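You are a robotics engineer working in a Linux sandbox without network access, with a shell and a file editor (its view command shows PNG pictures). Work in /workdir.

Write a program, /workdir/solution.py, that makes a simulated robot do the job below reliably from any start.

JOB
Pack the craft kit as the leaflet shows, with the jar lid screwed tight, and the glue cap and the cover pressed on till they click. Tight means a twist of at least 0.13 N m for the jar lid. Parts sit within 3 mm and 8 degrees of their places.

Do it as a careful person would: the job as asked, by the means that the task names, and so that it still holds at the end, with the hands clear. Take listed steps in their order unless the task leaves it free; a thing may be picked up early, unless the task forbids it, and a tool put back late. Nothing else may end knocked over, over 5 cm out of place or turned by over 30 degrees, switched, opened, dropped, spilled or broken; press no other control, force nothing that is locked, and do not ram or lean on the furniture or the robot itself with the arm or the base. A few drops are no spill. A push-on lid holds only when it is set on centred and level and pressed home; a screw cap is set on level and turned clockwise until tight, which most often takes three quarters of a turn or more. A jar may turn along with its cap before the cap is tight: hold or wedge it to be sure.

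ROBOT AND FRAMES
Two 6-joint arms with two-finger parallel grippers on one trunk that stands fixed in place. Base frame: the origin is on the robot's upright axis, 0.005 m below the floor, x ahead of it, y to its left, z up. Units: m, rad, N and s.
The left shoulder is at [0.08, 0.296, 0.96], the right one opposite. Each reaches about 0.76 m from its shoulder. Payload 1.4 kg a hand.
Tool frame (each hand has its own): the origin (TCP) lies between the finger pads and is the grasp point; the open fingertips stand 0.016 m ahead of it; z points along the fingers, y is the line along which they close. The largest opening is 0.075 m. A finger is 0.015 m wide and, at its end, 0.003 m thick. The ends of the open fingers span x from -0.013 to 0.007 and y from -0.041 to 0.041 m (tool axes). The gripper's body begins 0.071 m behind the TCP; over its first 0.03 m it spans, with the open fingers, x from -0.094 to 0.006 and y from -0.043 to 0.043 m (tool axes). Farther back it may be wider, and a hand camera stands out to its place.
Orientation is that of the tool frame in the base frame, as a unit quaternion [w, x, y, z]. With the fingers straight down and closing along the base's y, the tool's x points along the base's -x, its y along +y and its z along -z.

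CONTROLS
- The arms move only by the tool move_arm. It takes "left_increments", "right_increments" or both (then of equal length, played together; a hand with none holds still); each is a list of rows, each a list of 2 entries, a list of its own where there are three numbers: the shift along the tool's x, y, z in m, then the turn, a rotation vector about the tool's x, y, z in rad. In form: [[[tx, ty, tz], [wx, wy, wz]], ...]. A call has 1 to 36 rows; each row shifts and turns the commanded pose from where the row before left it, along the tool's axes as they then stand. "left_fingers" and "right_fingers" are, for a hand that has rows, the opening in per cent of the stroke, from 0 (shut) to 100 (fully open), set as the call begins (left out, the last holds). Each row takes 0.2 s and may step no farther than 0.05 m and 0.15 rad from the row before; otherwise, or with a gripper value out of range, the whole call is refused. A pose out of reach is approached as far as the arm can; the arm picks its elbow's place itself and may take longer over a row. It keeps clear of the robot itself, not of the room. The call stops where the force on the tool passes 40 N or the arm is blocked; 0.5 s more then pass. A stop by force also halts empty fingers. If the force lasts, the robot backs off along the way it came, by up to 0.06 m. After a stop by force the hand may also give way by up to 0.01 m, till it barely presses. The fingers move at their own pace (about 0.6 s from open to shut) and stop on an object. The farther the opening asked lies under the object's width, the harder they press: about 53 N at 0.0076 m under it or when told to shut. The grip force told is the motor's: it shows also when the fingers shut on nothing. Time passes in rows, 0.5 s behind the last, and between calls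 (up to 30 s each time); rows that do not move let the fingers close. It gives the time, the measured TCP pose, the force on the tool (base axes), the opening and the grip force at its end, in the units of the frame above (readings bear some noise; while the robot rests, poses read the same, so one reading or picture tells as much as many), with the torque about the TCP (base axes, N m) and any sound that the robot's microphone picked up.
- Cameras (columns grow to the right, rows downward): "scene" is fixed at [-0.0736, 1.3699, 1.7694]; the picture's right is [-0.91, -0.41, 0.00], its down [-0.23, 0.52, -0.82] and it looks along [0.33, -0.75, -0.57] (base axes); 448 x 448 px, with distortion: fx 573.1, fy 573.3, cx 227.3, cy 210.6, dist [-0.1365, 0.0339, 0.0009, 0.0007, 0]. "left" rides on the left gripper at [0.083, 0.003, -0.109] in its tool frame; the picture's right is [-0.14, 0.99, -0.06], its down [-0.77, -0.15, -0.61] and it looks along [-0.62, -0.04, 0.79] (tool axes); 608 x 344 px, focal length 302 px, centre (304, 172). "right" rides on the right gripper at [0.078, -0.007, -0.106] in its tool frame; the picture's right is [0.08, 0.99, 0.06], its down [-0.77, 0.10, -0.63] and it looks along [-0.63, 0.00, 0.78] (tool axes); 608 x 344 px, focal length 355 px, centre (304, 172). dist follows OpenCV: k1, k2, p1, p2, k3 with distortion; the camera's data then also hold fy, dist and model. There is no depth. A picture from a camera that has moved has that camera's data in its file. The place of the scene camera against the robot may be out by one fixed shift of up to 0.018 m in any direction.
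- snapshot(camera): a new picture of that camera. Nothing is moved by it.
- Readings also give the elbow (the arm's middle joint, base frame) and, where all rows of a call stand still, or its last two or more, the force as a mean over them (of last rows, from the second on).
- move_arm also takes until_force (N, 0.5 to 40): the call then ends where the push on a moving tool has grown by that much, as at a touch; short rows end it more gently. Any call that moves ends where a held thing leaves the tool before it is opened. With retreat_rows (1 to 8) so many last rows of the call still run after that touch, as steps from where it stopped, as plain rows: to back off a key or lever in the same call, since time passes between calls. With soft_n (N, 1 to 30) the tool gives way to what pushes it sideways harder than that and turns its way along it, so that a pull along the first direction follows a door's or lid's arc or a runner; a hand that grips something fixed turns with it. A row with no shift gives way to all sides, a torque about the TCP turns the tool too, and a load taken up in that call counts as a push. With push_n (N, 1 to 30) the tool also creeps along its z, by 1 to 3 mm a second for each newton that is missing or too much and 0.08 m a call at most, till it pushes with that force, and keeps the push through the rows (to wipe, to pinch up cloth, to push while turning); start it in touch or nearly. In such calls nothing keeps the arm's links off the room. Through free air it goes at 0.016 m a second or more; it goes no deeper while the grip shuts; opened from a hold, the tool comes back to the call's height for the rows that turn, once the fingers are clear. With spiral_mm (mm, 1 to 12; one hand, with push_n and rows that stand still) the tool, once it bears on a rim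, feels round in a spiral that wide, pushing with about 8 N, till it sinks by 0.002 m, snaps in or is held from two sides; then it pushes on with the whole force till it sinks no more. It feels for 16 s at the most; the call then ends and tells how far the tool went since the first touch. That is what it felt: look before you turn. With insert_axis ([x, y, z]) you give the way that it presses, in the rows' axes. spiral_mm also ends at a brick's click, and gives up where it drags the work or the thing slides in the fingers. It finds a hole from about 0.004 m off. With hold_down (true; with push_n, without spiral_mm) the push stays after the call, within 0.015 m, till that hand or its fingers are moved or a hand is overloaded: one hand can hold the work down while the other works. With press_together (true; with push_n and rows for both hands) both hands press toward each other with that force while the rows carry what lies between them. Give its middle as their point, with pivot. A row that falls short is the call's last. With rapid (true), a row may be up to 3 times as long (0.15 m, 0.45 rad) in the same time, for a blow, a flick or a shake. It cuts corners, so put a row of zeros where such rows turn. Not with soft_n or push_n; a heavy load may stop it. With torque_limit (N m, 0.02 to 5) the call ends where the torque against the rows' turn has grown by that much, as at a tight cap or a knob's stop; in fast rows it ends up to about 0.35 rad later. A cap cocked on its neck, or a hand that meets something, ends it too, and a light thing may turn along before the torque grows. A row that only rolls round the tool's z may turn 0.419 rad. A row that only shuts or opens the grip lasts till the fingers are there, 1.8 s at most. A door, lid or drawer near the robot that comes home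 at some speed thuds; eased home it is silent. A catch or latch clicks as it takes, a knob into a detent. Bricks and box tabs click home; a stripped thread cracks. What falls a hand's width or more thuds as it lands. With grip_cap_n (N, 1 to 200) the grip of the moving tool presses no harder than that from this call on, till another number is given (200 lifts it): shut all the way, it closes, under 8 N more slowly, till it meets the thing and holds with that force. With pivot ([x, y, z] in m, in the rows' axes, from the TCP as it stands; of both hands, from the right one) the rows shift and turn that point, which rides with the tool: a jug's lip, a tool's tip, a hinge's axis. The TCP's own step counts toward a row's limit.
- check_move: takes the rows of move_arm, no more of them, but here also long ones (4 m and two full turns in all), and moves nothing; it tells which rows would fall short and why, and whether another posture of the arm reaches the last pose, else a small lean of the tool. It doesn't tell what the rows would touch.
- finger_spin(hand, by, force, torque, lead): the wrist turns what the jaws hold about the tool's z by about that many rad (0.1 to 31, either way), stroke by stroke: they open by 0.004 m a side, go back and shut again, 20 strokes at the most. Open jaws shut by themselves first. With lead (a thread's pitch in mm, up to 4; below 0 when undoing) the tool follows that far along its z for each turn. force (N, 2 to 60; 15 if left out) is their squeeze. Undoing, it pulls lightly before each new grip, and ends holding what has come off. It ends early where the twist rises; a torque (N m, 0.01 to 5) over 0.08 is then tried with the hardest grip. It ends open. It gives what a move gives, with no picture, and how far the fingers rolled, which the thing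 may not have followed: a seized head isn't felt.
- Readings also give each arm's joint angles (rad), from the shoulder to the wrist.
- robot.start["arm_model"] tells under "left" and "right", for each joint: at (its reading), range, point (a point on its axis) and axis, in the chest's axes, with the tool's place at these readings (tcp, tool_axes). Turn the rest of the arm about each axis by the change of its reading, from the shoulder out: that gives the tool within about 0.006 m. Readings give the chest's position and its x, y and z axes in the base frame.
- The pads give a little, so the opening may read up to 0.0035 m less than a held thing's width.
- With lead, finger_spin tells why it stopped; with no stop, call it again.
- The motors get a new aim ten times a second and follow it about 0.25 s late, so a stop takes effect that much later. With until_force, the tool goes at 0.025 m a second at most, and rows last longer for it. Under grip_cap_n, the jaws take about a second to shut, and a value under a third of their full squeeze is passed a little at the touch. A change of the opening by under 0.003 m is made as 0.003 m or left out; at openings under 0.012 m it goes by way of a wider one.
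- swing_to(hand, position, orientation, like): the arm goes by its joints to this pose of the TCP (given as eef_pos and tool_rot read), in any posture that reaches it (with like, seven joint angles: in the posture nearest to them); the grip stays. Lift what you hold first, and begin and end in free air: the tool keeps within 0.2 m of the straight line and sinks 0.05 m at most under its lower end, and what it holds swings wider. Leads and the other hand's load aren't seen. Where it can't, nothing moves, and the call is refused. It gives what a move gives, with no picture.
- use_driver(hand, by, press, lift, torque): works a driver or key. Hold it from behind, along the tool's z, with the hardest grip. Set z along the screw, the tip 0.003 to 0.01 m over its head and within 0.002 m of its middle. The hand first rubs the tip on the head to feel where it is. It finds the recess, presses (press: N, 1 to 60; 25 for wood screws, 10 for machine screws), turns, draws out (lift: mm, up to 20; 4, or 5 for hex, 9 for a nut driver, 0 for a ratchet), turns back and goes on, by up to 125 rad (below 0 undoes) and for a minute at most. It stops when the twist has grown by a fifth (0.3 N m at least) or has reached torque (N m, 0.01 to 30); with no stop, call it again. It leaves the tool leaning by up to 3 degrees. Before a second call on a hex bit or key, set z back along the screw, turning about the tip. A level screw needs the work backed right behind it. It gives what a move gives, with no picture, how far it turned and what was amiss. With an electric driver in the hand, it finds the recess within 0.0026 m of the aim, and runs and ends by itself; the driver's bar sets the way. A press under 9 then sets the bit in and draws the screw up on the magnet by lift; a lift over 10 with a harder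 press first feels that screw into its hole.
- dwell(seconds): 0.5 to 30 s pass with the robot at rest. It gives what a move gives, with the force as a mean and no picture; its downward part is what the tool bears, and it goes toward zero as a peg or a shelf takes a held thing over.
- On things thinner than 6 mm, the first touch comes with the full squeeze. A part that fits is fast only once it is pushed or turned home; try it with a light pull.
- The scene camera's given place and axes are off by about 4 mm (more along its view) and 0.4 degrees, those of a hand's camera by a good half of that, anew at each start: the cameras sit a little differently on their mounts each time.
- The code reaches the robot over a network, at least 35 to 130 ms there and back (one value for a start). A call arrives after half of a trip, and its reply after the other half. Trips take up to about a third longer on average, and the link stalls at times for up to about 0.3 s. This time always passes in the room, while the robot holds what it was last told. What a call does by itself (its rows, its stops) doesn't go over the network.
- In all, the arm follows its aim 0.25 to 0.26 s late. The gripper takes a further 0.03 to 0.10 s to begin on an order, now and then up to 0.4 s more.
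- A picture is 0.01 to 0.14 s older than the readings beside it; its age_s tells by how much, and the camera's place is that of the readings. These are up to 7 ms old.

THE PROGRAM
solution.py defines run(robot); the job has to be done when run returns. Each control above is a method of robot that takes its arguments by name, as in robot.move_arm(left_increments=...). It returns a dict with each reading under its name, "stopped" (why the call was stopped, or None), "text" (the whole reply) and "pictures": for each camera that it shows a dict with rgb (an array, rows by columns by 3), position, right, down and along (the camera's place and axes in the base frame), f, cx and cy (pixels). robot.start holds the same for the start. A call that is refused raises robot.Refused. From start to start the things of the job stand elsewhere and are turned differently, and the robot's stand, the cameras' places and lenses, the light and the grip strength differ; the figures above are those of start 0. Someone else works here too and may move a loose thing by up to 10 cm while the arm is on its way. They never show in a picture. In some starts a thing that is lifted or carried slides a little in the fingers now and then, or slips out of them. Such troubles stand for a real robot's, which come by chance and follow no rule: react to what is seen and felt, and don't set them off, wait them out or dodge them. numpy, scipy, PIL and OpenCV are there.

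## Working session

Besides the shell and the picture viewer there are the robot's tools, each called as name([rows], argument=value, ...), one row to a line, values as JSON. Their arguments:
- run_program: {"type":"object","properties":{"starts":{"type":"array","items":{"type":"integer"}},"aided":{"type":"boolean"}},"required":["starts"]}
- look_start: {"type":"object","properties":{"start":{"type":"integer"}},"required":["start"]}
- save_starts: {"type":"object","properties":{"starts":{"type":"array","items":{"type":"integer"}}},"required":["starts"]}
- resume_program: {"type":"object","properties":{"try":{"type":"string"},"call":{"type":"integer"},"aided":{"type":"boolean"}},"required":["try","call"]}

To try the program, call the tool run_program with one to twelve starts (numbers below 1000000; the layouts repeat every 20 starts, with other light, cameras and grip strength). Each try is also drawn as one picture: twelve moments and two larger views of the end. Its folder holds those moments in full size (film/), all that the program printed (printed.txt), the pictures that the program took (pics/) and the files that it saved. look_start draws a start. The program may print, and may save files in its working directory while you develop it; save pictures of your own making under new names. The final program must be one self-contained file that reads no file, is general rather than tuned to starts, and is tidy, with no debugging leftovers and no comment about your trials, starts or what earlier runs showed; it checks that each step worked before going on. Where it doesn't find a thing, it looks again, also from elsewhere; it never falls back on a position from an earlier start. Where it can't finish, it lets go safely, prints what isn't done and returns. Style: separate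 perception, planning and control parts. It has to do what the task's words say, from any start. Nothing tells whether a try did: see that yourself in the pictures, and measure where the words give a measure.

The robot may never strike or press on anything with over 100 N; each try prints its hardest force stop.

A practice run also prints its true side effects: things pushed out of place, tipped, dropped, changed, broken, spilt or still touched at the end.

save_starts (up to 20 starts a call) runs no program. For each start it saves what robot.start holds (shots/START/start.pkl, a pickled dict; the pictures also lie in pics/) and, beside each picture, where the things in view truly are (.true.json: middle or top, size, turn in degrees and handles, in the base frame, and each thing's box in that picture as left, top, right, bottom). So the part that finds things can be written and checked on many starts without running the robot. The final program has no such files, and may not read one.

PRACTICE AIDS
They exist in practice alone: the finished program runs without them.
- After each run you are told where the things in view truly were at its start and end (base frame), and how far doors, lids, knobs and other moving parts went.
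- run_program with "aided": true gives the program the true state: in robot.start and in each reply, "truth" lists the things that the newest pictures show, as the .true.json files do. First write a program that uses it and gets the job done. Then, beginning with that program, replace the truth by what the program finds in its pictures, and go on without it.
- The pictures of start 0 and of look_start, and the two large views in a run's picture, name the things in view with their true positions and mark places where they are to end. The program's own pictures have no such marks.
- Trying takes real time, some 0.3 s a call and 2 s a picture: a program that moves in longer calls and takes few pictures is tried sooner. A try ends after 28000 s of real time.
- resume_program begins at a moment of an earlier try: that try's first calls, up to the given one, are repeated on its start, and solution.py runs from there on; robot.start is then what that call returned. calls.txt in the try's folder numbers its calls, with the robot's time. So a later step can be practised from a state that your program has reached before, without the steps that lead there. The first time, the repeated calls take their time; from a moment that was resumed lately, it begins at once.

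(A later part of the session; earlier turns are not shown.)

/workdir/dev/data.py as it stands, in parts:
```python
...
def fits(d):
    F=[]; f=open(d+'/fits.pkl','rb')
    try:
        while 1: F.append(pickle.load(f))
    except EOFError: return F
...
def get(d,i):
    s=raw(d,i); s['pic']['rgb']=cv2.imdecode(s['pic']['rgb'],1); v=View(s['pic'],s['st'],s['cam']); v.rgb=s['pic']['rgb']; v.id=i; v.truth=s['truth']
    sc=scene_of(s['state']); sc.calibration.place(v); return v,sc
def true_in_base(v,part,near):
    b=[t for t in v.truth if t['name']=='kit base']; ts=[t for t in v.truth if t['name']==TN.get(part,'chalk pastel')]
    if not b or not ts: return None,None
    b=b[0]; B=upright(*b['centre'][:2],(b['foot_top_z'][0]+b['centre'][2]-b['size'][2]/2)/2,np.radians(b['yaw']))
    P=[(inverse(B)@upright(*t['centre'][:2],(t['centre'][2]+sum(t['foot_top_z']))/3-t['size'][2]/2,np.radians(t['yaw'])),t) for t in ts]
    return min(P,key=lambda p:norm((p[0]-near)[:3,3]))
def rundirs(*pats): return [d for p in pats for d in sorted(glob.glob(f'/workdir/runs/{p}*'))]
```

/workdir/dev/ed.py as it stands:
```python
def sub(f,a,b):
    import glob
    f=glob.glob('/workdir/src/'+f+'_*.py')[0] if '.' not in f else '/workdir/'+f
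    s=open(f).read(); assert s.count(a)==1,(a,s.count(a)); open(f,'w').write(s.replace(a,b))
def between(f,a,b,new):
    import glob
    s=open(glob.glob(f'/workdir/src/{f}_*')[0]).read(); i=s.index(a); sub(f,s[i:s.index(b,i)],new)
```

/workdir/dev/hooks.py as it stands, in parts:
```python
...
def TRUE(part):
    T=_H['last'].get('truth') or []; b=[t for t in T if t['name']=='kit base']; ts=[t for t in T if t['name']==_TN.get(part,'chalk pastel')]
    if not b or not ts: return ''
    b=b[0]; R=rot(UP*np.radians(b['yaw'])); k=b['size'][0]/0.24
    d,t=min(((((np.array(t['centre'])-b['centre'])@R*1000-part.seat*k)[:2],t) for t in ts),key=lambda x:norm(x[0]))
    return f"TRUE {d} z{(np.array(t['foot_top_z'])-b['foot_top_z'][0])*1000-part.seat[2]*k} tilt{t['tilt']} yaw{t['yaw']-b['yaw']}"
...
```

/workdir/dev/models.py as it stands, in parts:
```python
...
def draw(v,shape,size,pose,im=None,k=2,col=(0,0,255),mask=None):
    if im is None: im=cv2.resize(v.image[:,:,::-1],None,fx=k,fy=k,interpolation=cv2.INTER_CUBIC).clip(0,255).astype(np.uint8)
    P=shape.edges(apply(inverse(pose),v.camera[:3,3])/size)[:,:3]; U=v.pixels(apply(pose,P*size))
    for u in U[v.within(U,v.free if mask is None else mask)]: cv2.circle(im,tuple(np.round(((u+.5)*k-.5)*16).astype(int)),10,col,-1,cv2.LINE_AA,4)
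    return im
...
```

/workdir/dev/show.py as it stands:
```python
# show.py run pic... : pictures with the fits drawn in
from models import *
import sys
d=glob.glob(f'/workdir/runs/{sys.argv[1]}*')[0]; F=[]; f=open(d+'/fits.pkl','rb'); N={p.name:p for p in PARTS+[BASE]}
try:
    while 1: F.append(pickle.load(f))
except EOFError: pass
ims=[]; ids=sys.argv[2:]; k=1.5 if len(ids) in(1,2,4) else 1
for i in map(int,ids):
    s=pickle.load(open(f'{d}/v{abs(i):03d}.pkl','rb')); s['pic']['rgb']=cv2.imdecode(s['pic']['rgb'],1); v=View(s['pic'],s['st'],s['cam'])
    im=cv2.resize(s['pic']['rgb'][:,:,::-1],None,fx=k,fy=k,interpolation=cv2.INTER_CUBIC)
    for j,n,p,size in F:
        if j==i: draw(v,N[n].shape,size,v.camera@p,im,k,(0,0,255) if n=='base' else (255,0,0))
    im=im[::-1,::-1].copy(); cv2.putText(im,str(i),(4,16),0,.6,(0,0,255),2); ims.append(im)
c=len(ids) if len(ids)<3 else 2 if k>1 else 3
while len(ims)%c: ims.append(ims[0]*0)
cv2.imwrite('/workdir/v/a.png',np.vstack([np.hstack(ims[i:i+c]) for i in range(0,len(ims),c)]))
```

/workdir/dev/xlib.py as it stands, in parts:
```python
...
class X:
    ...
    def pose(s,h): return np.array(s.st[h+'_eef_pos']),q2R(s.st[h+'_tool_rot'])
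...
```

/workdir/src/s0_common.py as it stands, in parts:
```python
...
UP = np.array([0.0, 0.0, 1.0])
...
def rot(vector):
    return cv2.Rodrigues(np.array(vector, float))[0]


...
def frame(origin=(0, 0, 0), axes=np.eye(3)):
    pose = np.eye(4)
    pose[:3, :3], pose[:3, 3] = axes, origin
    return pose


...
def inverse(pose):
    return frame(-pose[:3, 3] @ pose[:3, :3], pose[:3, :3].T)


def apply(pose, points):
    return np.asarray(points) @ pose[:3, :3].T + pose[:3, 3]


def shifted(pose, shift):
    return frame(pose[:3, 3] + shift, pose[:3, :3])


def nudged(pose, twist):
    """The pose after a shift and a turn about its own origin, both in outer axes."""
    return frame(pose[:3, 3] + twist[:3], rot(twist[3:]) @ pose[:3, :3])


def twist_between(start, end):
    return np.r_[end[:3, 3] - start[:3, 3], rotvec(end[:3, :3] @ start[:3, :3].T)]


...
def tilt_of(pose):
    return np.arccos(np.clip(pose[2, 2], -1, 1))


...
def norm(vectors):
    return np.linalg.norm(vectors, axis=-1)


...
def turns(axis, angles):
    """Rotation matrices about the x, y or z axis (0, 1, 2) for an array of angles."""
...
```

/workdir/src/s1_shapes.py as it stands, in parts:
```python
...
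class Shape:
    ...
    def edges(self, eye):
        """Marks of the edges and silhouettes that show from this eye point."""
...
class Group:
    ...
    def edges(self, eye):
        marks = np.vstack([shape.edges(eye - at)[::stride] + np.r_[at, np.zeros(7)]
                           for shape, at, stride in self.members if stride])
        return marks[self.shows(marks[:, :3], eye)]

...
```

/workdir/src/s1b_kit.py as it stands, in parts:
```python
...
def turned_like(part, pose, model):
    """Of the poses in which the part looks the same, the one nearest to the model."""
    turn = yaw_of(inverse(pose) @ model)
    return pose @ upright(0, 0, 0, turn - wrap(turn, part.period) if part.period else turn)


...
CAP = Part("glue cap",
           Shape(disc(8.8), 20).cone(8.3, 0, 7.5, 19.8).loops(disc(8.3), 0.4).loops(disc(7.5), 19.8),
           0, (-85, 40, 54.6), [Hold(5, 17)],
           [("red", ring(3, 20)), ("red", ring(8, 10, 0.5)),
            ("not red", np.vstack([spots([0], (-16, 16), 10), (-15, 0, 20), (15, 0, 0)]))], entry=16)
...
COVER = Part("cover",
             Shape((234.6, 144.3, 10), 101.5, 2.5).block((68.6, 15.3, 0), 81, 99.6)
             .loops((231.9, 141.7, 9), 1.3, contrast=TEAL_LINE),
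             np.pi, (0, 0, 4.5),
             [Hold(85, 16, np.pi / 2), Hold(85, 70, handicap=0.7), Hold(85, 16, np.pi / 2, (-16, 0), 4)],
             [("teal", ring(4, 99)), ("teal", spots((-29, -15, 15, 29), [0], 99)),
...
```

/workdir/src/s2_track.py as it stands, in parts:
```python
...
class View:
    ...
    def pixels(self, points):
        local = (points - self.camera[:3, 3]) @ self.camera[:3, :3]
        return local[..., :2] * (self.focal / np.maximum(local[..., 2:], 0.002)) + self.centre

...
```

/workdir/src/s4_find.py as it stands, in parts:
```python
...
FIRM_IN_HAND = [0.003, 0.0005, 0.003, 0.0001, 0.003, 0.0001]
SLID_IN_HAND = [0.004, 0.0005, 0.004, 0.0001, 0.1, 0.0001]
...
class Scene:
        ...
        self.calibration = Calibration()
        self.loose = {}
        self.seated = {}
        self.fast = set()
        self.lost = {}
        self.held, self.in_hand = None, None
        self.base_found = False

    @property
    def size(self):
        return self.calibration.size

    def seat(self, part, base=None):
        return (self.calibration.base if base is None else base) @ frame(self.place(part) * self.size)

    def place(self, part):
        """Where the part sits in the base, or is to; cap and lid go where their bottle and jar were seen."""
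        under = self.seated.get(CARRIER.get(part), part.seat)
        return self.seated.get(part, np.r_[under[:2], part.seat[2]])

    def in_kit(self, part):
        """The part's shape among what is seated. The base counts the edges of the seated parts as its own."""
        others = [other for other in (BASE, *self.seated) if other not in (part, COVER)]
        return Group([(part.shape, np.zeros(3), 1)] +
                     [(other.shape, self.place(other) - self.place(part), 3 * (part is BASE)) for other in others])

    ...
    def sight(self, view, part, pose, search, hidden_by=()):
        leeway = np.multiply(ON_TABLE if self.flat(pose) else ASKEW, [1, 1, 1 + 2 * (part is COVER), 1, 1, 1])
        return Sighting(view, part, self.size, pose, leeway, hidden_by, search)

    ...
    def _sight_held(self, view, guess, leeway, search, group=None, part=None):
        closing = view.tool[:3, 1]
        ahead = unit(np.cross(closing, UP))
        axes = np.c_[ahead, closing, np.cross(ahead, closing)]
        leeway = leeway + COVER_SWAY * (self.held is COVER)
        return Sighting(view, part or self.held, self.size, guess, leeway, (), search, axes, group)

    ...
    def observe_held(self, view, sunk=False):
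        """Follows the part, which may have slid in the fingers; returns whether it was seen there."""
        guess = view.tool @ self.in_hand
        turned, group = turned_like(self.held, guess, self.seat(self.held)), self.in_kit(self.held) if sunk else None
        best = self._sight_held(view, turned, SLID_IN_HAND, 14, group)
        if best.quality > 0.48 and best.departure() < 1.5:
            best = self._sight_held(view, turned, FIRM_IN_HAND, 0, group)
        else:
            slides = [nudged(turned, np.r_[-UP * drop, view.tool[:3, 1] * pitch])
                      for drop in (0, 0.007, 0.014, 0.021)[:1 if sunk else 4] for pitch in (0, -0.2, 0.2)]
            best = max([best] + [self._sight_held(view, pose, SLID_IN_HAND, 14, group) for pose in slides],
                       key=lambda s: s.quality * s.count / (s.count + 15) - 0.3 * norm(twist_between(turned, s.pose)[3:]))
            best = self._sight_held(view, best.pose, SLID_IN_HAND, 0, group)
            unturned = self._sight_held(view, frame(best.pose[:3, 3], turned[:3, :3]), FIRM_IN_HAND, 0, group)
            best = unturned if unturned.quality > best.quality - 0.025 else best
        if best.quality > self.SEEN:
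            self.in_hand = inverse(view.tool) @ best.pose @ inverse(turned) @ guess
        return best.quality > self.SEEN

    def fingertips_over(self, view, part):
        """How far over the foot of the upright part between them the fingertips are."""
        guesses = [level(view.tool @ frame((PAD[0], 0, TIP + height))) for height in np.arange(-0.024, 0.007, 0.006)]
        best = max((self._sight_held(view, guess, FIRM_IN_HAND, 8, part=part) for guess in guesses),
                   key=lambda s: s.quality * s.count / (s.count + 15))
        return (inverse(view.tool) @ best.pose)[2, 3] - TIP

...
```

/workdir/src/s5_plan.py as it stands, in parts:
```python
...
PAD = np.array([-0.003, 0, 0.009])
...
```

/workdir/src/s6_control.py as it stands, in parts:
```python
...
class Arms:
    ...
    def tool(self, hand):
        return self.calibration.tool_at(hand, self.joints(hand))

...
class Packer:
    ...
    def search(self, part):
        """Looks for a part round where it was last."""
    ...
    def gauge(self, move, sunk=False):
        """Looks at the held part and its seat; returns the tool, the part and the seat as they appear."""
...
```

```bash
cd /workdir/dev; cat data.py st.py t_hand.py; cat ../src/s2_track.py | sed -n '85,183p'
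```

```text
# views of aided runs with the true poses of the parts (through the base fit)
from models import *
TN={STAMP:'stamp block',SPOOL:'yarn spool',ROLL:'sticker roll',BOTTLE:'glue bottle',JAR:'glitter jar',CAP:'bottle cap',LID:'jar lid',COVER:'kit cover',BASE:'kit base'}
N={p.name:p for p in PARTS+[BASE]}
def fits(d):
    F=[]; f=open(d+'/fits.pkl','rb')
    try:
        while 1: F.append(pickle.load(f))
    except EOFError: return F
def scene_of(st):
    sc=Scene(); C=sc.calibration
    C.state,C.covariance,C.mounts=st['state'].copy(),st['cov'].copy(),st['mounts']; sc.loose={N[n]:x for n,x in st['loose'].items()}; sc.seated={N[n]:x for n,x in st['seated'].items()}
    sc.base_found=True; sc.fast={N[n] for n in st['fast']}; sc.held=N.get(st['held']); sc.in_hand=st['in_hand']; return sc
def raw(d,i): return pickle.load(open(f'{d}/v{i:03d}.pkl','rb'))
def get(d,i):
    s=raw(d,i); s['pic']['rgb']=cv2.imdecode(s['pic']['rgb'],1); v=View(s['pic'],s['st'],s['cam']); v.rgb=s['pic']['rgb']; v.id=i; v.truth=s['truth']
    sc=scene_of(s['state']); sc.calibration.place(v); return v,sc
def true_in_base(v,part,near):
    b=[t for t in v.truth if t['name']=='kit base']; ts=[t for t in v.truth if t['name']==TN.get(part,'chalk pastel')]
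    if not b or not ts: return None,None
    b=b[0]; B=upright(*b['centre'][:2],(b['foot_top_z'][0]+b['centre'][2]-b['size'][2]/2)/2,np.radians(b['yaw']))
    P=[(inverse(B)@upright(*t['centre'][:2],(t['centre'][2]+sum(t['foot_top_z']))/3-t['size'][2]/2,np.radians(t['yaw'])),t) for t in ts]
    return min(P,key=lambda p:norm((p[0]-near)[:3,3]))
def rundirs(*pats): return [d for p in pats for d in sorted(glob.glob(f'/workdir/runs/{p}*'))]
from data import *
def load(run,call):
    st=pickle.load(open(glob.glob(f'/workdir/runs/{run}*/state_{call}.pkl')[0],'rb')); sc=scene_of(st); sp=Space(sc); sp.footprints=st['foot']; sp.learn(); return sc,sp,Planner(sc,sp)
def desc(m): return m and f"{m.part.name} {m.kind} {m.hand} lean{np.arccos(min(1,-m.grasp[2,2]))*57:.0f} {m.hold and m.hold[:4]} cost{m.cost:.1f} {(m.start[:2,3]*1000).round()} {(m.goal[:2,3]*1000).round()} turn{wrap(yaw_of(m.goal)-yaw_of(m.start))*57:.0f}"
from data import *
import sys
np.set_printoptions(suppress=True,precision=1,linewidth=200)
ALL=collections.defaultdict(list)
for d in rundirs(*sys.argv[1:]):
    F=collections.defaultdict(dict)
    for f in fits(d): F[f[0]][f[1]]=f
    seg=[];last=None
    def flush():
        if len(seg)>=2:
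            a=np.array([s[2] for s in seg]); m=a.mean(0); ALL[seg[0][1].split()[-1]].append(m)
            if 'chalk' in seg[0][1]: print(d[-12:],seg[0][0],seg[0][1][:4],seg[0][3][0],len(seg),'true',m[:3],'fit',m[3:6],'err xz pitch',m[6:])
        seg.clear()
    for i in sorted(F):
        st=raw(d,i)['state']; h=st['held']
        if h!=last: flush()
        last=h
        if not h or h not in F[i] or 'base' not in F[i]: continue
        v,sc=get(d,i); p=N[h]; B=v.camera@F[i]['base'][2]; P=v.camera@F[i][h][2]
        T,t=true_in_base(v,p,inverse(B)@P)
        if T is None: continue
        off=T[:3,3]-p.seat*sc.size
        if norm(off[:2])>0.01 or off[2]<(p.entry+1)*sc.size: continue
        T=turned_like(p,B@T,P); c=v.tool[:3,1]; a=unit(np.cross(c,UP)); mid=apply(v.tool,PAD)
        def rel(X):
            g=apply(X,UP*apply(inverse(X),mid)[2]); cl=X[:3,:3].T@c
            return [(g-mid)@c*1000,wrap(np.arctan2(cl[1],cl[0]),np.pi/2)*57.3*bool(p.period),cl[2]*57.3]
        e=twist_between(T,P)
        seg.append((i,h,rel(T)+rel(P)+[e[:3]@a*1000,e[2]*1000,e[3:]@c*57],v.hand))
    flush()
np.set_printoptions(precision=2)
for k,a in ALL.items():
    a=np.array(a); print(k,len(a),'true rms',np.sqrt((a[:,:2]**2).mean(0)),'fit-true rms',np.sqrt(((a[:,3:5]-a[:,:2])**2).mean(0)),'half',np.sqrt(((a[:,3:5]/2-a[:,:2])**2).mean(0)),'x z mean',a[:,6:8].mean(0),'sd',a[:,6:8].std(0))

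    def tones(self):
        """Per pixel: log red over green, log blue over green and log brightness, less those of the table."""
        logs = np.log(self.image + 8)
        tones = np.dstack([logs[..., 0] - logs[..., 1], logs[..., 2] - logs[..., 1], np.log(self.image.mean(2) + 8)])
        table = tones[(self.free > 0) & (np.abs(tones - TABLE_TONE) < [0.16, 0.28, 0.55]).all(2)][::7]
        return tones - np.median(np.vstack([table, [TABLE_TONE] * 300]), 0).astype(np.float32)

    def likeness(self, colour, pixels):
        """From 0 to 1: how well the pixels match a colour of the palette, or with "not", fail to."""
        middle, spread = PALETTE[colour.removeprefix("not ")]
        match = 1 / (1 + (np.square((sample(self.tones, pixels) - middle) / spread).sum(-1) / 7) ** 3)
        return 1 - match if colour.startswith("not ") else match


def sample(image, pixels):
    """Bilinear samples at an array of pixels."""
    count = pixels.size // 2
    grid = np.zeros((count // 256 + 1, 256, 2), np.float32)
    grid.reshape(-1, 2)[:count] = pixels.reshape(-1, 2)
    values = cv2.remap(image, grid, None, cv2.INTER_LINEAR, borderMode=cv2.BORDER_REPLICATE)
    return values.reshape(-1, *image.shape[2:])[:count].reshape(pixels.shape[:-1] + image.shape[2:])


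def doubled(normals):
    return np.stack([normals[..., 0] ** 2 - normals[..., 1] ** 2, 2 * normals[..., 0] * normals[..., 1]], -1)


class Fit:
    """Fits a shape's edges to a picture, starting from a guess.

    leeway holds the standard deviations of the guess: three shifts and three turns along the given axes.
    """

    def __init__(self, view, shape, size, guess, leeway, hidden_by=(), search=0, spread=3, axes=np.eye(3)):
        self.view, self.shape, self.size, self.guess = view, shape, size, guess
        self.stiffness = np.kron(np.eye(2), axes) @ np.diag(1 / np.square(leeway)) @ np.kron(np.eye(2), axes.T)
        self.mask = view.mask_without(hidden_by)
        self.pose, self.quality, self.count, self.share = guess, 0.0, 0, 0.0
        self.covariance = np.linalg.inv(self.stiffness)
        for start in [guess] + (self._seeds(search) if search else []):
            self._refine(start, spread)

    def departure(self):
        """By how many pixels the edges found lie off those of the guess."""
        rows = self._rows(self.pose, self._edges(self.pose)[0])[2]
        return np.sqrt(np.mean(np.square(rows @ twist_between(self.pose, self.guess))))

    def _edges(self, pose):
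        marks = self.shape.edges(apply(inverse(pose), self.view.camera[:3, 3]) / self.size)
        keep = self.view.within(self.view.pixels(apply(pose, marks[:, :3] * self.size)), self.mask)
        return marks[keep], keep.sum() / max(len(keep), 1)

    def _rows(self, pose, marks):
        """Pixels and normals of the edges, and how a twist of the shape moves them along the normals."""
        view, points = self.view, apply(pose, marks[:, :3] * self.size)
        pixels, normals = view.edge_pixels(points, marks[:, 3:6] @ pose[:3, :3].T)
        depth = (points - view.camera[:3, 3]) @ view.camera[:3, 2:3]
        push = np.c_[normals * view.focal, -(normals * (pixels - view.centre)).sum(1)] / depth @ view.camera[:3, :3].T
        return pixels, normals, np.c_[push, np.cross(points - pose[:3, 3], push)]

    def _seeds(self, search):
        """Poses near the guess at which the edges, slid over the picture, match best."""
        marks, found = self._edges(self.guess)[0], []
        if len(marks) < 12:
            return []
        marks = marks[::len(marks) // 200 + 1]
        steps = np.arange(-search, search + 1, 2.0)
        slides = np.stack(np.meshgrid(steps, steps), -1).reshape(-1, 2)
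        turn_step = 4 / max(np.abs(self._rows(self.guess, marks)[2][:, 5]).max(), 1e-6)
        turn_count = min(int(2 / np.sqrt(self.stiffness[5, 5]) / turn_step), 4)
        for k in range(-turn_count, turn_count + 1):
            pose = nudged(self.guess, np.r_[0, 0, 0, UP * k * turn_step])
            pixels, normals, rows = self._rows(pose, marks)
            score = np.einsum("spk,pk->s", sample(self.view.edge_field, pixels + slides[:, None]), doubled(normals))
            grid = score.reshape(len(steps), -1)
            solver = np.linalg.solve(rows.T @ rows + 4 * self.stiffness, rows.T)
            found += [(score[i], pose, solver @ (normals @ slides[i]))
                      for i in np.flatnonzero((grid == cv2.dilate(grid, np.ones((3, 3)))) & (grid > 0.6 * grid.max()))]
        return [nudged(pose, twist) for _, pose, twist in sorted(found, key=lambda f: -f[0])[:3]]

    def _refine(self, pose, spread):
        for spreads in ((spread, spread, 2, 2), (1.5, 1.2, 1, 1, 1)):
            marks, share = self._edges(pose)
            if len(marks) < 12:
                return
            for s in spreads:
                pixels, normals, rows = self._rows(pose, marks)
                offsets, weights = self.view.nearest_edges(pixels, normals, marks[:, 6:], s)
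                weighted = rows.T * weights / (s * s * (0.5 + len(marks) / 200))
                covariance = np.linalg.inv(weighted @ rows + self.stiffness)
                pull = weighted @ offsets + self.stiffness @ twist_between(pose, self.guess)
                pose = nudged(pose, covariance @ pull)
        if weights.sum() / (len(marks) + 15) > self.quality * self.count / (self.count + 15):
            self.pose, self.quality, self.count, self.share = pose, weights.mean(), len(marks), share
            self.covariance = covariance
```

```bash
cd /workdir/dev; grep -n "tilt" hooks.py | cut -c1-300; cat models.py | head -20; cat > t_held.py <<'E'
from data import *
import sys,re,multiprocessing as mp
np.set_printoptions(suppress=True,precision=1,linewidth=200)
def one(d):
    out=[];last=None;qq=None;prev=None
    for l in open(d+'/log.txt'):
        m=re.search(r'fit (\d+) (.*?) q([\d.]+)',l)
        if m and m[2]!='base': last=int(m[1]); qq=float(m[3])
        m=re.search(r'gauge(S?) \[(.*?)\] TRUE \[(.*?)\] z\[(.*?)\] tilt(\d+)',l)
        if m:
            if m[1] or int(m[5])>2:
                v,sc=get(d,last)
                if sc.held and sc.held is not COVER:
                    before=sc.in_hand.copy(); sc.held_quality=prev; ok=sc.observe_held(v,bool(m[1]))
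                    out.append((d[-12:],last,sc.held.name,m[1],int(m[5]),round(tilt_of(v.tool@sc.in_hand)*57.3,1),ok,prev,round(sc.held_quality,2),twist_between(v.tool@before,v.tool@sc.in_hand)[:3]*1000))
            prev=qq
    return out
if __name__=='__main__':
    R=sum(mp.Pool(8).map(one,rundirs(*sys.argv[1:])),[])
    print(len(R))
    for r in R:
        if abs(r[4]-r[5])>3 or r[4]>5: print(*r)
E
nproc; time python t_held.py 028 029 031
```

```text
62:    return f"TRUE {d} z{(np.array(t['foot_top_z'])-b['foot_top_z'][0])*1000-part.seat[2]*k} tilt{t['tilt']} yaw{t['yaw']-b['yaw']}"
# parametric shapes for bundle fitting (dev only)
import glob
for f_ in sorted(glob.glob('/workdir/src/s*.py')): exec(compile(open(f_).read(),f_,'exec'))
import pickle,glob
def base_shape_g(g):
    s=Shape((240,150,12.5),41,3.0).block((240,g['H'],g['rl']),0,g['zl']).block((g['dw'],g['dh'],g['rd']),g['zl'],g['zd'])
    rim=g['zd']-g['ch']
    for i in range(4):
        at=(g['s0']+i*g['sp'],g['sy']); s.pocket((g['sw'],g['sl'],0),g['zf'],rim,at).loops((g['kw'],g['kl'],0),g['zf'],at=at)
    s.pocket((g['qw'],g['qw'],0),g['zf'],rim,(g['qx'],g['qy']))
    for k in 'jb': s.pocket(disc(g[k+'r']),g['zf'],rim,(g[k+'x'],g[k+'y']))
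    for k in 'ph':
        at=(g[k+'x'],g[k+'y']); r=g[k+'r']; s.cone(r,g['zd'],r,g[k+'z'],at).loops(disc(r),g['zd'],g[k+'z'],at=at)
    return s
GB=dict(H=150,rl=12.5,zl=4.5,dw=226.4,dh=136.2,rd=6.5,zd=17,zf=10,s0=-92,sp=33,sy=-26,sw=16.6,sl=67.6,kw=12.2,kl=56.4,ch=1.2,qx=45,qy=-40,qw=31.6,jx=-22,jy=40,jr=18.8,bx=-85,by=40,br=13.8,px=40,py=41,pr=3.8,pz=40,hx=84,hy=-1,hr=11.3,hz=28.2)
def finger_shape(g,o):
    s=Shape(2,2,0,0,1,1.0)
    for sy in(-1,1):
        s.lines(*[(x,sy*(o*500+y),z) for x,y,z in[(g['ax'],0,-10),(g['bx'],0,g['tz']),(g['cx'],0,g['tz']),(g['cx'],g['dy'],g['tz']),(g['cx'],g['ey'],-12)]])
    return s
2
349
028_start113 67 grey chalk  4 0.4 True 0.64 0.64 [ 0.1 -0.  -0.2]
028_start113 68 grey chalk  4 0.3 True 0.63 0.63 [-0.   0.1  0.1]
028_start119 66 stamp  4 0.4 True 0.86 0.86 [-0.1  0.2 -3.3]
029_start122 55 orange chalk  7 6.2 True 0.65 0.65 [-0.2  0.   0.3]
029_start122 96 stamp S 4 0.1 True 0.76 0.76 [-4.3  0.4  3.1]
029_start146 80 spool S 17 9.7 True 0.75 0.75 [ 0.3  0.4 -1.4]
029_start146 81 spool  15 14.8 True 0.29 0.29 [ 2.3 -2.7  0.6]
029_start146 84 spool S 6 5.7 True 0.63 0.63 [ 0.2 -0.2  0. ]
031_start150 113 glue bottle S 7 0.1 True 0.81 0.81 [ 3.6  1.  -4.4]
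031_start153 67 pink chalk S 6 0.5 True 0.87 0.87 [ 0.1 -0.   1.9]
031_start153 68 pink chalk  6 6.3 True 0.7 0.7 [-0.8 -0.2 -1.9]
031_start157 117 glue cap  5 0.3 True 0.63 0.63 [ 0.  0. -0.]
031_start157 118 glue cap  5 0.3 True 0.84 0.84 [-0.1 -0.   0.1]
031_start157 119 glue cap S 5 0.5 True 0.84 0.84 [-0.  -0.3  0.3]
031_start158 131 glue cap  5 0.2 True 0.64 0.64 [-0.2  0.1  0.3]
031_start158 132 glue cap  5 0.1 True 0.78 0.78 [ 0.3 -0.1 -0.4]
031_start158 133 glue cap S 5 0.2 True 0.81 0.81 [-0.2  0.2  0.3]
031_start159 79 spool S 24 2.3 False 0.74 0.74 [0. 0. 0.]
real	0m15.824s
user	0m28.905s
sys	0m1.331s
```

```bash
cd /workdir/dev; cat > t_x.py <<'E'
from data import *
np.set_printoptions(suppress=True,precision=1,linewidth=200)
for run,i,sunk in (('031_start150',113,1),('031_start159',79,1),('031_start159',80,0),('031_start157',118,0),('031_start158',132,0),('029_start146',80,1)):
    v,sc=get(rundirs(run)[0],i); guess=v.tool@sc.in_hand; turned=turned_like(sc.held,guess,sc.seat(sc.held)); group=sc.in_kit(sc.held) if sunk else None
    print(run,i,sc.held.name)
    for pitch in (0,-.1,.1,-.2,.2,-.4,.4):
        out=[]
        for mode in (0,1):
            pivot=frame(apply(v.tool,PAD))
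            p=pivot@frame(axes=rot(v.tool[:3,1]*pitch),place=(0,0,0))@inverse(pivot)@turned if mode else nudged(turned,np.r_[0,0,0,v.tool[:3,1]*pitch])
            s=sc._sight_held(v,p,SLID_IN_HAND,14,group); t=twist_between(turned,s.pose)
            out.append(f'q{s.quality:.2f} {t[:3]*1000} pitch{t[3:]@v.tool[:3,1]*57.3:.1f}')
        print('  ',pitch,*out,sep='   ')
E
grep -n "^def frame" -A3 ../src/s0_common.py; python t_x.py
```

```text
32:def frame(origin=(0, 0, 0), axes=np.eye(3)):
33-    pose = np.eye(4)
34-    pose[:3, :3], pose[:3, 3] = axes, origin
35-    return pose
--
120:def frames(origins, axes):
121-    poses = np.zeros(axes.shape[:-2] + (4, 4))
122-    poses[..., :3, :3], poses[..., :3, 3], poses[..., 3, 3] = axes, origins, 1
123-    return poses
031_start150 113 glue bottleTraceback (most recent call last):
  File "/workdir/dev/t_x.py", line 10, in <module>
    p=pivot@frame(axes=rot(v.tool[:3,1]*pitch),place=(0,0,0))@inverse(pivot)@turned if mode else nudged(turned,np.r_[0,0,0,v.tool[:3,1]*pitch])
            ~~~~~^^^^^^^^^^^^^^^^^^^^^^^^^^^^^^^^^^^^^^^^^^^^
TypeError: frame() got an unexpected keyword argument 'place'
```

```bash
cd /workdir/dev; sed -i 's/,place=(0,0,0))/)/' t_x.py; python t_x.py; python show.py 031_start159 78 -79 -80 80
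```

```text
031_start150 113 glue bottle
     0   q0.58 [ 3.6  1.  -4.8] pitch0.8   q0.58 [ 3.6  1.  -4.8] pitch0.8
     -0.1   q0.77 [3.1 0.8 0.5] pitch-7.2   q0.77 [3.1 0.8 0.5] pitch-7.1
     0.1   q0.56 [-6.1 -1.5 -2.5] pitch6.9   q0.58 [ 3.5  1.  -5. ] pitch1.1
     -0.2   q0.56 [1.9 0.4 5.9] pitch-12.9   q0.77 [3.1 0.8 0.5] pitch-7.2
     0.2   q0.46 [-10.7  -3.    2.9] pitch14.6   q0.50 [-9.8 -2.8  4. ] pitch9.4
     -0.4   q0.45 [5.3 1.6 5.8] pitch-27.2   q0.43 [ 1.  -1.1  2.6] pitch-22.3
     0.4   q0.39 [ 0.8  0.4 -9.8] pitch20.8   q0.45 [-8.5 -2.5 -5.4] pitch21.4
031_start159 79 spool
     0   q0.34 [-1.3  0.8  5.3] pitch-2.6   q0.34 [-1.3  0.8  5.3] pitch-2.6
     -0.1   q0.35 [-0.   1.   0.7] pitch-4.6   q0.38 [0.4 0.9 0.6] pitch-4.5
     0.1   q0.41 [-0.2 -0.3  1.4] pitch8.8   q0.37 [-4.   4.   2.4] pitch3.6
     -0.2   q0.28 [-0.1  0.8  1. ] pitch-11.1   q0.31 [ 2.2 -1.5  0.6] pitch-8.0
     0.2   q0.42 [-0.5  0.3  1.6] pitch9.1   q0.42 [-1.4  2.1  2.4] pitch10.9
     -0.4   q0.27 [ 0.8 -1.1  2.5] pitch-22.7   q0.32 [ 11.  -10.2  -1.4] pitch-21.7
     0.4   q0.63 [-0.5  0.6  1.5] pitch27.3   q0.75 [-10.1   8.6   5.3] pitch25.8
031_start159 80 spool
     0   q0.34 [-1.3  1.8  1.7] pitch1.3   q0.34 [-1.3  1.8  1.7] pitch1.3
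     -0.1   q0.32 [-2.7  3.2  2.1] pitch-5.4   q0.31 [ 1.4 -1.1  0.9] pitch-6.7
     0.1   q0.37 [ 3.8 -2.8  0.1] pitch2.4   q0.36 [-3.5  3.8  2.5] pitch3.7
     -0.2   q0.31 [-2.3  2.9  2.5] pitch-13.9   q0.32 [ 3.3 -1.3 -4.3] pitch-10.4
     0.2   q0.41 [ 1.1 -1.8 -2.1] pitch17.2   q0.37 [-2.6  2.7  3.1] pitch11.0
     -0.4   q0.31 [ 3.6 -2.3  2.6] pitch-23.7   q0.30 [ 7.9 -5.3  1.3] pitch-24.3
     0.4   q0.62 [-0.9  1.   1.8] pitch28.8   q0.71 [-10.5   8.9   5.1] pitch27.2
031_start157 118 glue cap
     0   q0.83 [-0.1 -0.   0.1] pitch-0.0   q0.83 [-0.1 -0.   0.1] pitch-0.0
     -0.1   q0.83 [-0.1 -0.   0.2] pitch-0.1   q0.83 [-0.1 -0.   0.1] pitch-0.1
     0.1   q0.84 [-0.1 -0.   0. ] pitch0.1   q0.83 [-0.1 -0.1  0.1] pitch0.1
     -0.2   q0.74 [-1.7 -4.7  9.3] pitch-14.7   q0.74 [-1.7 -4.7  9.2] pitch-14.6
     0.2   q0.68 [ 0.   0.6 -3. ] pitch13.6   q0.66 [ 0.   0.5 -2.9] pitch13.5
     -0.4   q0.59 [0.7 1.1 0.7] pitch-30.6   q0.56 [-0.2 -0.7  7.1] pitch-20.6
     0.4   q0.64 [-1.2 -1.5 -1.2] pitch22.4   q0.66 [-1.3 -1.6 -1. ] pitch22.4
031_start158 132 glue cap
     0   q0.82 [ 0.3 -0.2 -0.4] pitch-0.0   q0.82 [ 0.3 -0.2 -0.4] pitch-0.0
     -0.1   q0.82 [ 0.2 -0.1 -0.3] pitch-0.2   q0.82 [ 0.3 -0.2 -0.4] pitch-0.1
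     0.1   q0.82 [ 0.3 -0.1 -0.4] pitch0.0   q0.82 [ 0.2 -0.1 -0.4] pitch0.1
     -0.2   q0.71 [-1.3  1.1  3.6] pitch-7.4   q0.82 [ 0.3 -0.2 -0.3] pitch-0.3
     0.2   q0.67 [ 0.5 -0.4 -3.2] pitch13.7   q0.81 [ 0.2 -0.1 -0.4] pitch0.1
     -0.4   q0.48 [-1.9  1.5 -2. ] pitch-23.3   q0.46 [ 0.5 -0.4  1.4] pitch-22.0
     0.4   q0.65 [-0.7  0.6 -2.2] pitch20.6   q0.64 [-0.9  0.7 -2. ] pitch20.8
029_start146 80 spool
     0   q0.37 [ 4.7 -4.9 -4.4] pitch5.3   q0.37 [ 4.7 -4.9 -4.4] pitch5.3
     -0.1   q0.35 [ 1.5 -1.3  2.7] pitch-8.8   q0.36 [ 1.9 -1.9  6.7] pitch-6.6
     0.1   q0.47 [ 0.2  0.3 -1.4] pitch11.7   q0.44 [-0.2 -0.2  5.4] pitch4.6
     -0.2   q0.35 [ 1.4 -1.2  3. ] pitch-10.0   q0.35 [ 1.6 -1.4  2.8] pitch-9.8
     0.2   q0.47 [ 0.2  0.4 -1.4] pitch11.8   q0.46 [ 0.1  0.4 -1.4] pitch11.8
     -0.4   q0.35 [ 4.2 -4.5  3.2] pitch-25.7   q0.33 [ 8.2 -8.4  4. ] pitch-21.8
     0.4   q0.65 [ 2.1 -2.4 -1.1] pitch19.8   q0.81 [-6.7  7.7  3.4] pitch19.6
```

View /workdir/v/a.png

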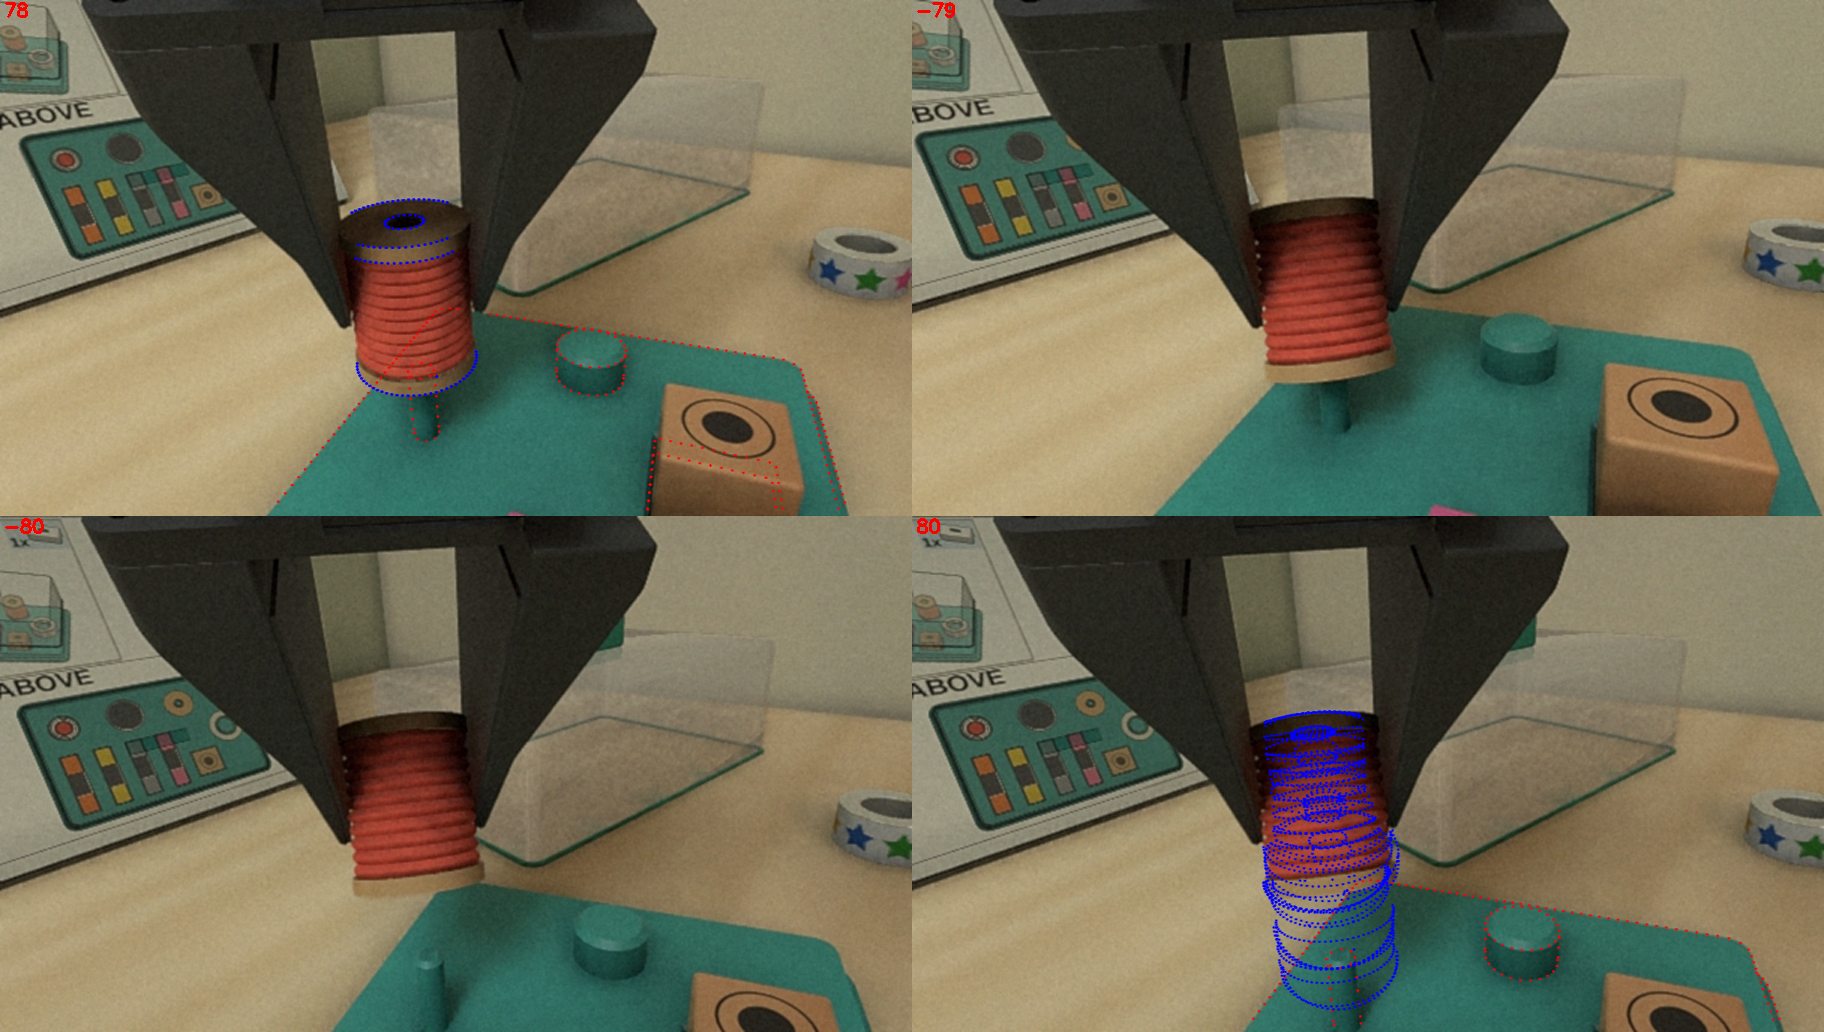

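```bash
cd /workdir/dev; cat > t_held.py <<'E'
from data import *
import sys,re,time,multiprocessing as mp
np.set_printoptions(suppress=True,precision=1,linewidth=200)
def one(d):
    out=[];last=None;F={f[0]:f for f in fits(d) if f[1]=='base'}
    for l in open(d+'/log.txt'):
        m=re.search(r'fit (\d+) (.*?) q([\d.]+)',l)
        if m: last=int(m[1]) if m[2]!='base' else None
        m=re.search(r'gauge(S?) \[(.*?)\] TRUE \[(.*?)\] z\[(.*?)\] tilt(\d+)',l)
        if m and last in F:
            v,sc=get(d,last); p=sc.held
            before=sc.in_hand.copy(); t0=time.process_time(); ok=sc.observe_held(v,bool(m[1])); t0=time.process_time()-t0
            P=v.tool@sc.in_hand; B=v.camera@F[last][2]; T,t=true_in_base(v,p,inverse(B)@P)
            if T is None: continue
            mid=UP*p.shape.height/2*sc.size
            out.append((d[-12:],last,p.name,m[1],int(m[5]),round(tilt_of(inverse(B)@P)*57.3,1),ok,(apply(inverse(B)@P,mid)-apply(T,mid))*1000,t0))
    return out
if __name__=='__main__':
    R=sum(mp.Pool(2).map(one,rundirs(*sys.argv[2:])),[]); pickle.dump(R,open(f'/tmp/held_{sys.argv[1]}.pkl','wb'))
    print(len(R),'cpu',np.mean([r[-1] for r in R]))
    for k in sorted({r[2].split()[-1] for r in R}):
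        a=np.array([r[7] for r in R if r[2].endswith(k)]); print(k,len(a),'xy rms %.2f'%np.sqrt((a[:,:2]**2).sum(1).mean()),'z %.2f %.2f'%(a[:,2].mean(),a[:,2].std()))
    for r in R:
        if abs(r[4]-r[5])>3.5 or not r[6] or norm(r[7][:2])>2.5: print(*r[:-1])
E
python t_held.py old 029 031
cat > /tmp/e.py <<'E'
from ed import *
between('s4','        best = self._sight_held(view, turned, SLID_IN_HAND, 14, group)\n','        if best.quality > self.SEEN:\n            self.in_hand = inverse(view.tool) @ best.pose @ inverse(turned)','''        sight = functools.partial(self._sight_held, view, group=group)
        best, slid = sight(turned, FIRM_IN_HAND, 0), sight(turned, SLID_IN_HAND, 14)
        if best.quality < 0.7 or slid.departure() > 1.5:
            pads = view.tool @ frame(PAD)
            slides = [shifted(pads @ frame(axes=turns(1, pitch)) @ inverse(pads) @ turned, -UP * drop)
                      for drop in (0, 0.007, 0.014, 0.021)[:1 if sunk else 4] for pitch in (0, -0.18, 0.18, -0.4, 0.4)]
            slid = max((sight(pose, SLID_IN_HAND, 14) for pose in slides),
                       key=lambda s: s.support - 0.3 * norm(twist_between(turned, s.pose)[3:]))
            slid = sight(slid.pose, SLID_IN_HAND, 0)
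            unturned = sight(frame(slid.pose[:3, 3], turned[:3, :3]), FIRM_IN_HAND, 0)
            best = (best, unturned, slid)[np.argmax([best.support + 0.035, unturned.support + 0.022, slid.support])]
''')
sub('s4','key=lambda s: s.quality * s.count / (s.count + 15))','key=lambda s: s.support)')
sub('s2','''    def departure(self):''','''    @property
    def support(self):
        """The quality, marked down where it rests on few edges."""
        return self.quality * self.count / (self.count + 15)

    def departure(self):''')
sub('s2','> self.quality * self.count / (self.count + 15):','> self.support:')
E
cp /tmp/e.py e_.py; python e_.py; grep -n "def observe_held" -A24 ../src/s4_find.py; python t_held.py new 029 031
```

```text
955 cpu 0.06330290920732982
bottle 77 xy rms 0.95 z 0.33 0.67
cap 81 xy rms 1.30 z -0.74 1.15
chalk 328 xy rms 0.83 z -0.30 0.46
cover 57 xy rms 1.07 z 0.35 0.49
jar 78 xy rms 1.01 z 0.33 0.48
lid 78 xy rms 0.85 z 0.12 0.55
roll 77 xy rms 0.75 z 0.15 0.46
spool 98 xy rms 8.25 z 0.07 0.81
stamp 81 xy rms 1.12 z 0.02 0.66
029_start121 56 yellow chalk S 1 0.2 True [-0.6 -2.4 -1.2]
029_start122 96 stamp S 4 0.1 True [ 0.7 -6.1  2.2]
029_start146 80 spool S 17 9.2 True [ 1.6  5.5 -3.5]
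029_start146 81 spool  15 15.0 True [ 2.9 12.9 -3.6]
029_start146 82 spool  1 0.5 True [ 3.2 12.6  0.3]
029_start146 83 spool  0 0.1 True [ 2.9 12.7  0.3]
029_start146 84 spool S 6 5.9 True [72.8  7.7  2.9]
029_start146 85 spool  5 3.9 True [ 6.  20.8 -1.3]
029_start146 86 spool  1 1.0 True [ 3.8 14.5 -0.1]
031_start150 113 glue bottle S 7 0.2 True [-2.1  3.2 -4.3]
031_start153 67 pink chalk S 6 0.4 True [0.9 0.9 1.3]
031_start157 117 glue cap  5 0.3 True [-2.8  1.7 -2.3]
031_start157 118 glue cap  5 0.5 True [-2.7  0.5 -2.4]
031_start157 119 glue cap S 5 0.3 True [-2.6  1.2 -2.3]
031_start158 122 glitter jar S 0 0.3 True [-3.1 -0.4  2.5]
031_start158 130 glue cap  0 5.1 True [ 2.9  0.3 -5. ]
031_start158 131 glue cap  5 0.2 True [ 2.7  0.5 -4.2]
031_start158 132 glue cap  5 0.0 True [ 3.2  0.3 -4.5]
031_start158 133 glue cap S 5 0.1 True [ 2.6  0.  -3.7]
031_start159 79 spool S 24 2.9 False [ 2.3  1.7 -2.6]
280:    def observe_held(self, view, sunk=False):
281-        """Follows the part, which may have slid in the fingers; returns whether it was seen there."""
282-        guess = view.tool @ self.in_hand
283-        turned, group = turned_like(self.held, guess, self.seat(self.held)), self.in_kit(self.held) if sunk else None
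284-        sight = functools.partial(self._sight_held, view, group=group)
285-        best, slid = sight(turned, FIRM_IN_HAND, 0), sight(turned, SLID_IN_HAND, 14)
286-        if best.quality < 0.7 or slid.departure() > 1.5:
287-            pads = view.tool @ frame(PAD)
288-            slides = [shifted(pads @ frame(axes=turns(1, pitch)) @ inverse(pads) @ turned, -UP * drop)
289-                      for drop in (0, 0.007, 0.014, 0.021)[:1 if sunk else 4] for pitch in (0, -0.18, 0.18, -0.4, 0.4)]
290-            slid = max((sight(pose, SLID_IN_HAND, 14) for pose in slides),
291-                       key=lambda s: s.support - 0.3 * norm(twist_between(turned, s.pose)[3:]))
292-            slid = sight(slid.pose, SLID_IN_HAND, 0)
293-            unturned = sight(frame(slid.pose[:3, 3], turned[:3, :3]), FIRM_IN_HAND, 0)
294-            best = (best, unturned, slid)[np.argmax([best.support + 0.035, unturned.support + 0.022, slid.support])]
295-        if best.quality > self.SEEN:
296-            self.in_hand = inverse(view.tool) @ best.pose @ inverse(turned) @ guess
297-        return best.quality > self.SEEN
298-
299-    def fingertips_over(self, view, part):
300-        """How far over the foot of the upright part between them the fingertips are."""
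301-        guesses = [level(view.tool @ frame((PAD[0], 0, TIP + height))) for height in np.arange(-0.024, 0.007, 0.006)]
302-        best = max((self._sight_held(view, guess, FIRM_IN_HAND, 8, part=part) for guess in guesses),
303-                   key=lambda s: s.support)
304-        return (inverse(view.tool) @ best.pose)[2, 3] - TIP
955 cpu 0.15258933630157068
bottle 77 xy rms 0.85 z 0.39 0.40
cap 81 xy rms 1.47 z -1.33 1.34
chalk 328 xy rms 0.83 z -0.31 0.46
cover 57 xy rms 1.07 z 0.35 0.49
jar 78 xy rms 0.99 z 0.32 0.44
lid 78 xy rms 0.85 z 0.13 0.55
roll 77 xy rms 0.75 z 0.15 0.46
spool 98 xy rms 7.71 z 0.15 0.59
stamp 81 xy rms 0.90 z -0.01 0.63
029_start121 56 yellow chalk S 1 0.2 True [-0.6 -2.4 -1.2]
029_start121 128 glue cap  0 3.7 True [-1.   0.9 -0.9]
029_start121 129 glue cap  0 4.1 True [-1.5  0.8 -1.9]
029_start121 133 glue cap S 0 3.9 True [-1.2  0.8 -1.7]
029_start122 160 glue cap S 0 5.0 True [-0.6  1.1 -2.9]
029_start125 116 glue cap  0 4.1 True [-0.3 -1.3 -3.9]
029_start125 117 glue cap  0 4.8 True [-1.  -1.7 -3.6]
029_start125 118 glue cap S 1 5.1 True [-0.4 -1.1 -3.3]
029_start127 116 glue cap  0 4.3 True [ 0.3  0.7 -1.5]
029_start127 118 glue cap S 0 3.7 True [-0.   1.  -1.2]
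029_start132 75 spool  1 1.9 True [-2.7  1.1 -2.5]
029_start138 135 glue cap  0 4.2 True [ 2.7 -0.4 -3.5]
029_start138 136 glue cap  0 4.5 True [ 2.6  0.1 -4. ]
029_start146 82 spool  1 0.5 True [ 3.2 12.6  0.3]
029_start146 83 spool  0 0.1 True [ 2.9 12.7  0.3]
029_start146 84 spool S 6 5.8 True [68.3 -6.   1.5]
029_start146 85 spool  5 3.9 True [ 6.  20.8 -1.3]
029_start146 86 spool  1 1.0 True [ 3.8 14.5 -0.1]
031_start152 120 glue cap S 0 5.0 True [-2.2  1.3 -1.9]
031_start153 132 glue cap  0 4.3 True [-0.2  1.9 -2.9]
031_start153 134 glue cap S 0 4.4 True [-0.4  2.6 -2.9]
031_start156 122 glue cap  0 4.8 True [ 0.5  0.2 -1.7]
031_start156 123 glue cap  0 4.5 True [ 1.3 -1.1 -3. ]
031_start156 126 glue cap S 0 4.6 True [ 0.5 -0.8 -3.3]
031_start157 80 spool S 1 11.0 True [-3.8  1.3 -1.3]
031_start157 117 glue cap  5 0.3 True [-2.8  1.7 -2.3]
031_start157 118 glue cap  5 0.5 True [-2.7  0.5 -2.4]
031_start157 119 glue cap S 5 0.3 True [-2.6  1.2 -2.3]
031_start158 129 glue cap  0 5.8 True [ 1.9 -0.2 -3.4]
031_start158 130 glue cap  0 5.1 True [ 2.8  0.3 -4.9]
031_start158 131 glue cap  5 0.2 True [ 2.7  0.5 -4.2]
031_start158 132 glue cap  5 0.0 True [ 3.2  0.3 -4.5]
031_start158 133 glue cap S 5 0.1 True [ 2.6  0.  -3.7]
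031_start160 138 glue cap S 0 5.4 True [ 1.3  0.3 -1. ]
```

```bash
cd /workdir/dev; cat > t_x.py <<'E'
from data import *
np.set_printoptions(suppress=True,precision=1,linewidth=200)
cols=[]
for run,i in (('029_start125',116),('029_start138',135),('031_start158',129),('031_start156',122),('031_start153',132)):
    v,sc=get(rundirs(run)[0],i); guess=v.tool@sc.in_hand
    firm=sc._sight_held(v,guess,FIRM_IN_HAND,0); sc.observe_held(v); P=v.tool@sc.in_hand
    print(firm.quality,firm.count,sc._sight_held(v,P,FIRM_IN_HAND,0).quality, v.opening if hasattr(v,'opening') else '')
    c=v.pixels(apply(guess,UP*0.01)).astype(int); k=5; ims=[]
    for pose in (None,firm.pose,P):
        im=cv2.resize(np.clip(v.rgb[:,:,::-1]*1.7,0,255).astype(np.uint8),None,fx=k,fy=k,interpolation=cv2.INTER_CUBIC)
        if pose is not None: draw(v,CAP.shape,sc.size,pose,im,k,(255,255,0))
        ims.append(im[(c[1]-36)*k:(c[1]+36)*k,(c[0]-36)*k:(c[0]+36)*k][::-1,::-1])
    cols.append(np.vstack(ims))
cv2.imwrite('/workdir/v/a.png',np.hstack(cols))
E
python t_x.py
```

```text
0.6729325666104011 27 0.8462195938818385 0.0156
0.7365186194212937 26 0.8965499581130552 0.0157
0.6420605315244602 25 0.7761345486524281 0.0156
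0.603697337261385 26 0.8194756360785238 0.0159
0.6975010826901508 23 0.9072854193260875 0.0149
```

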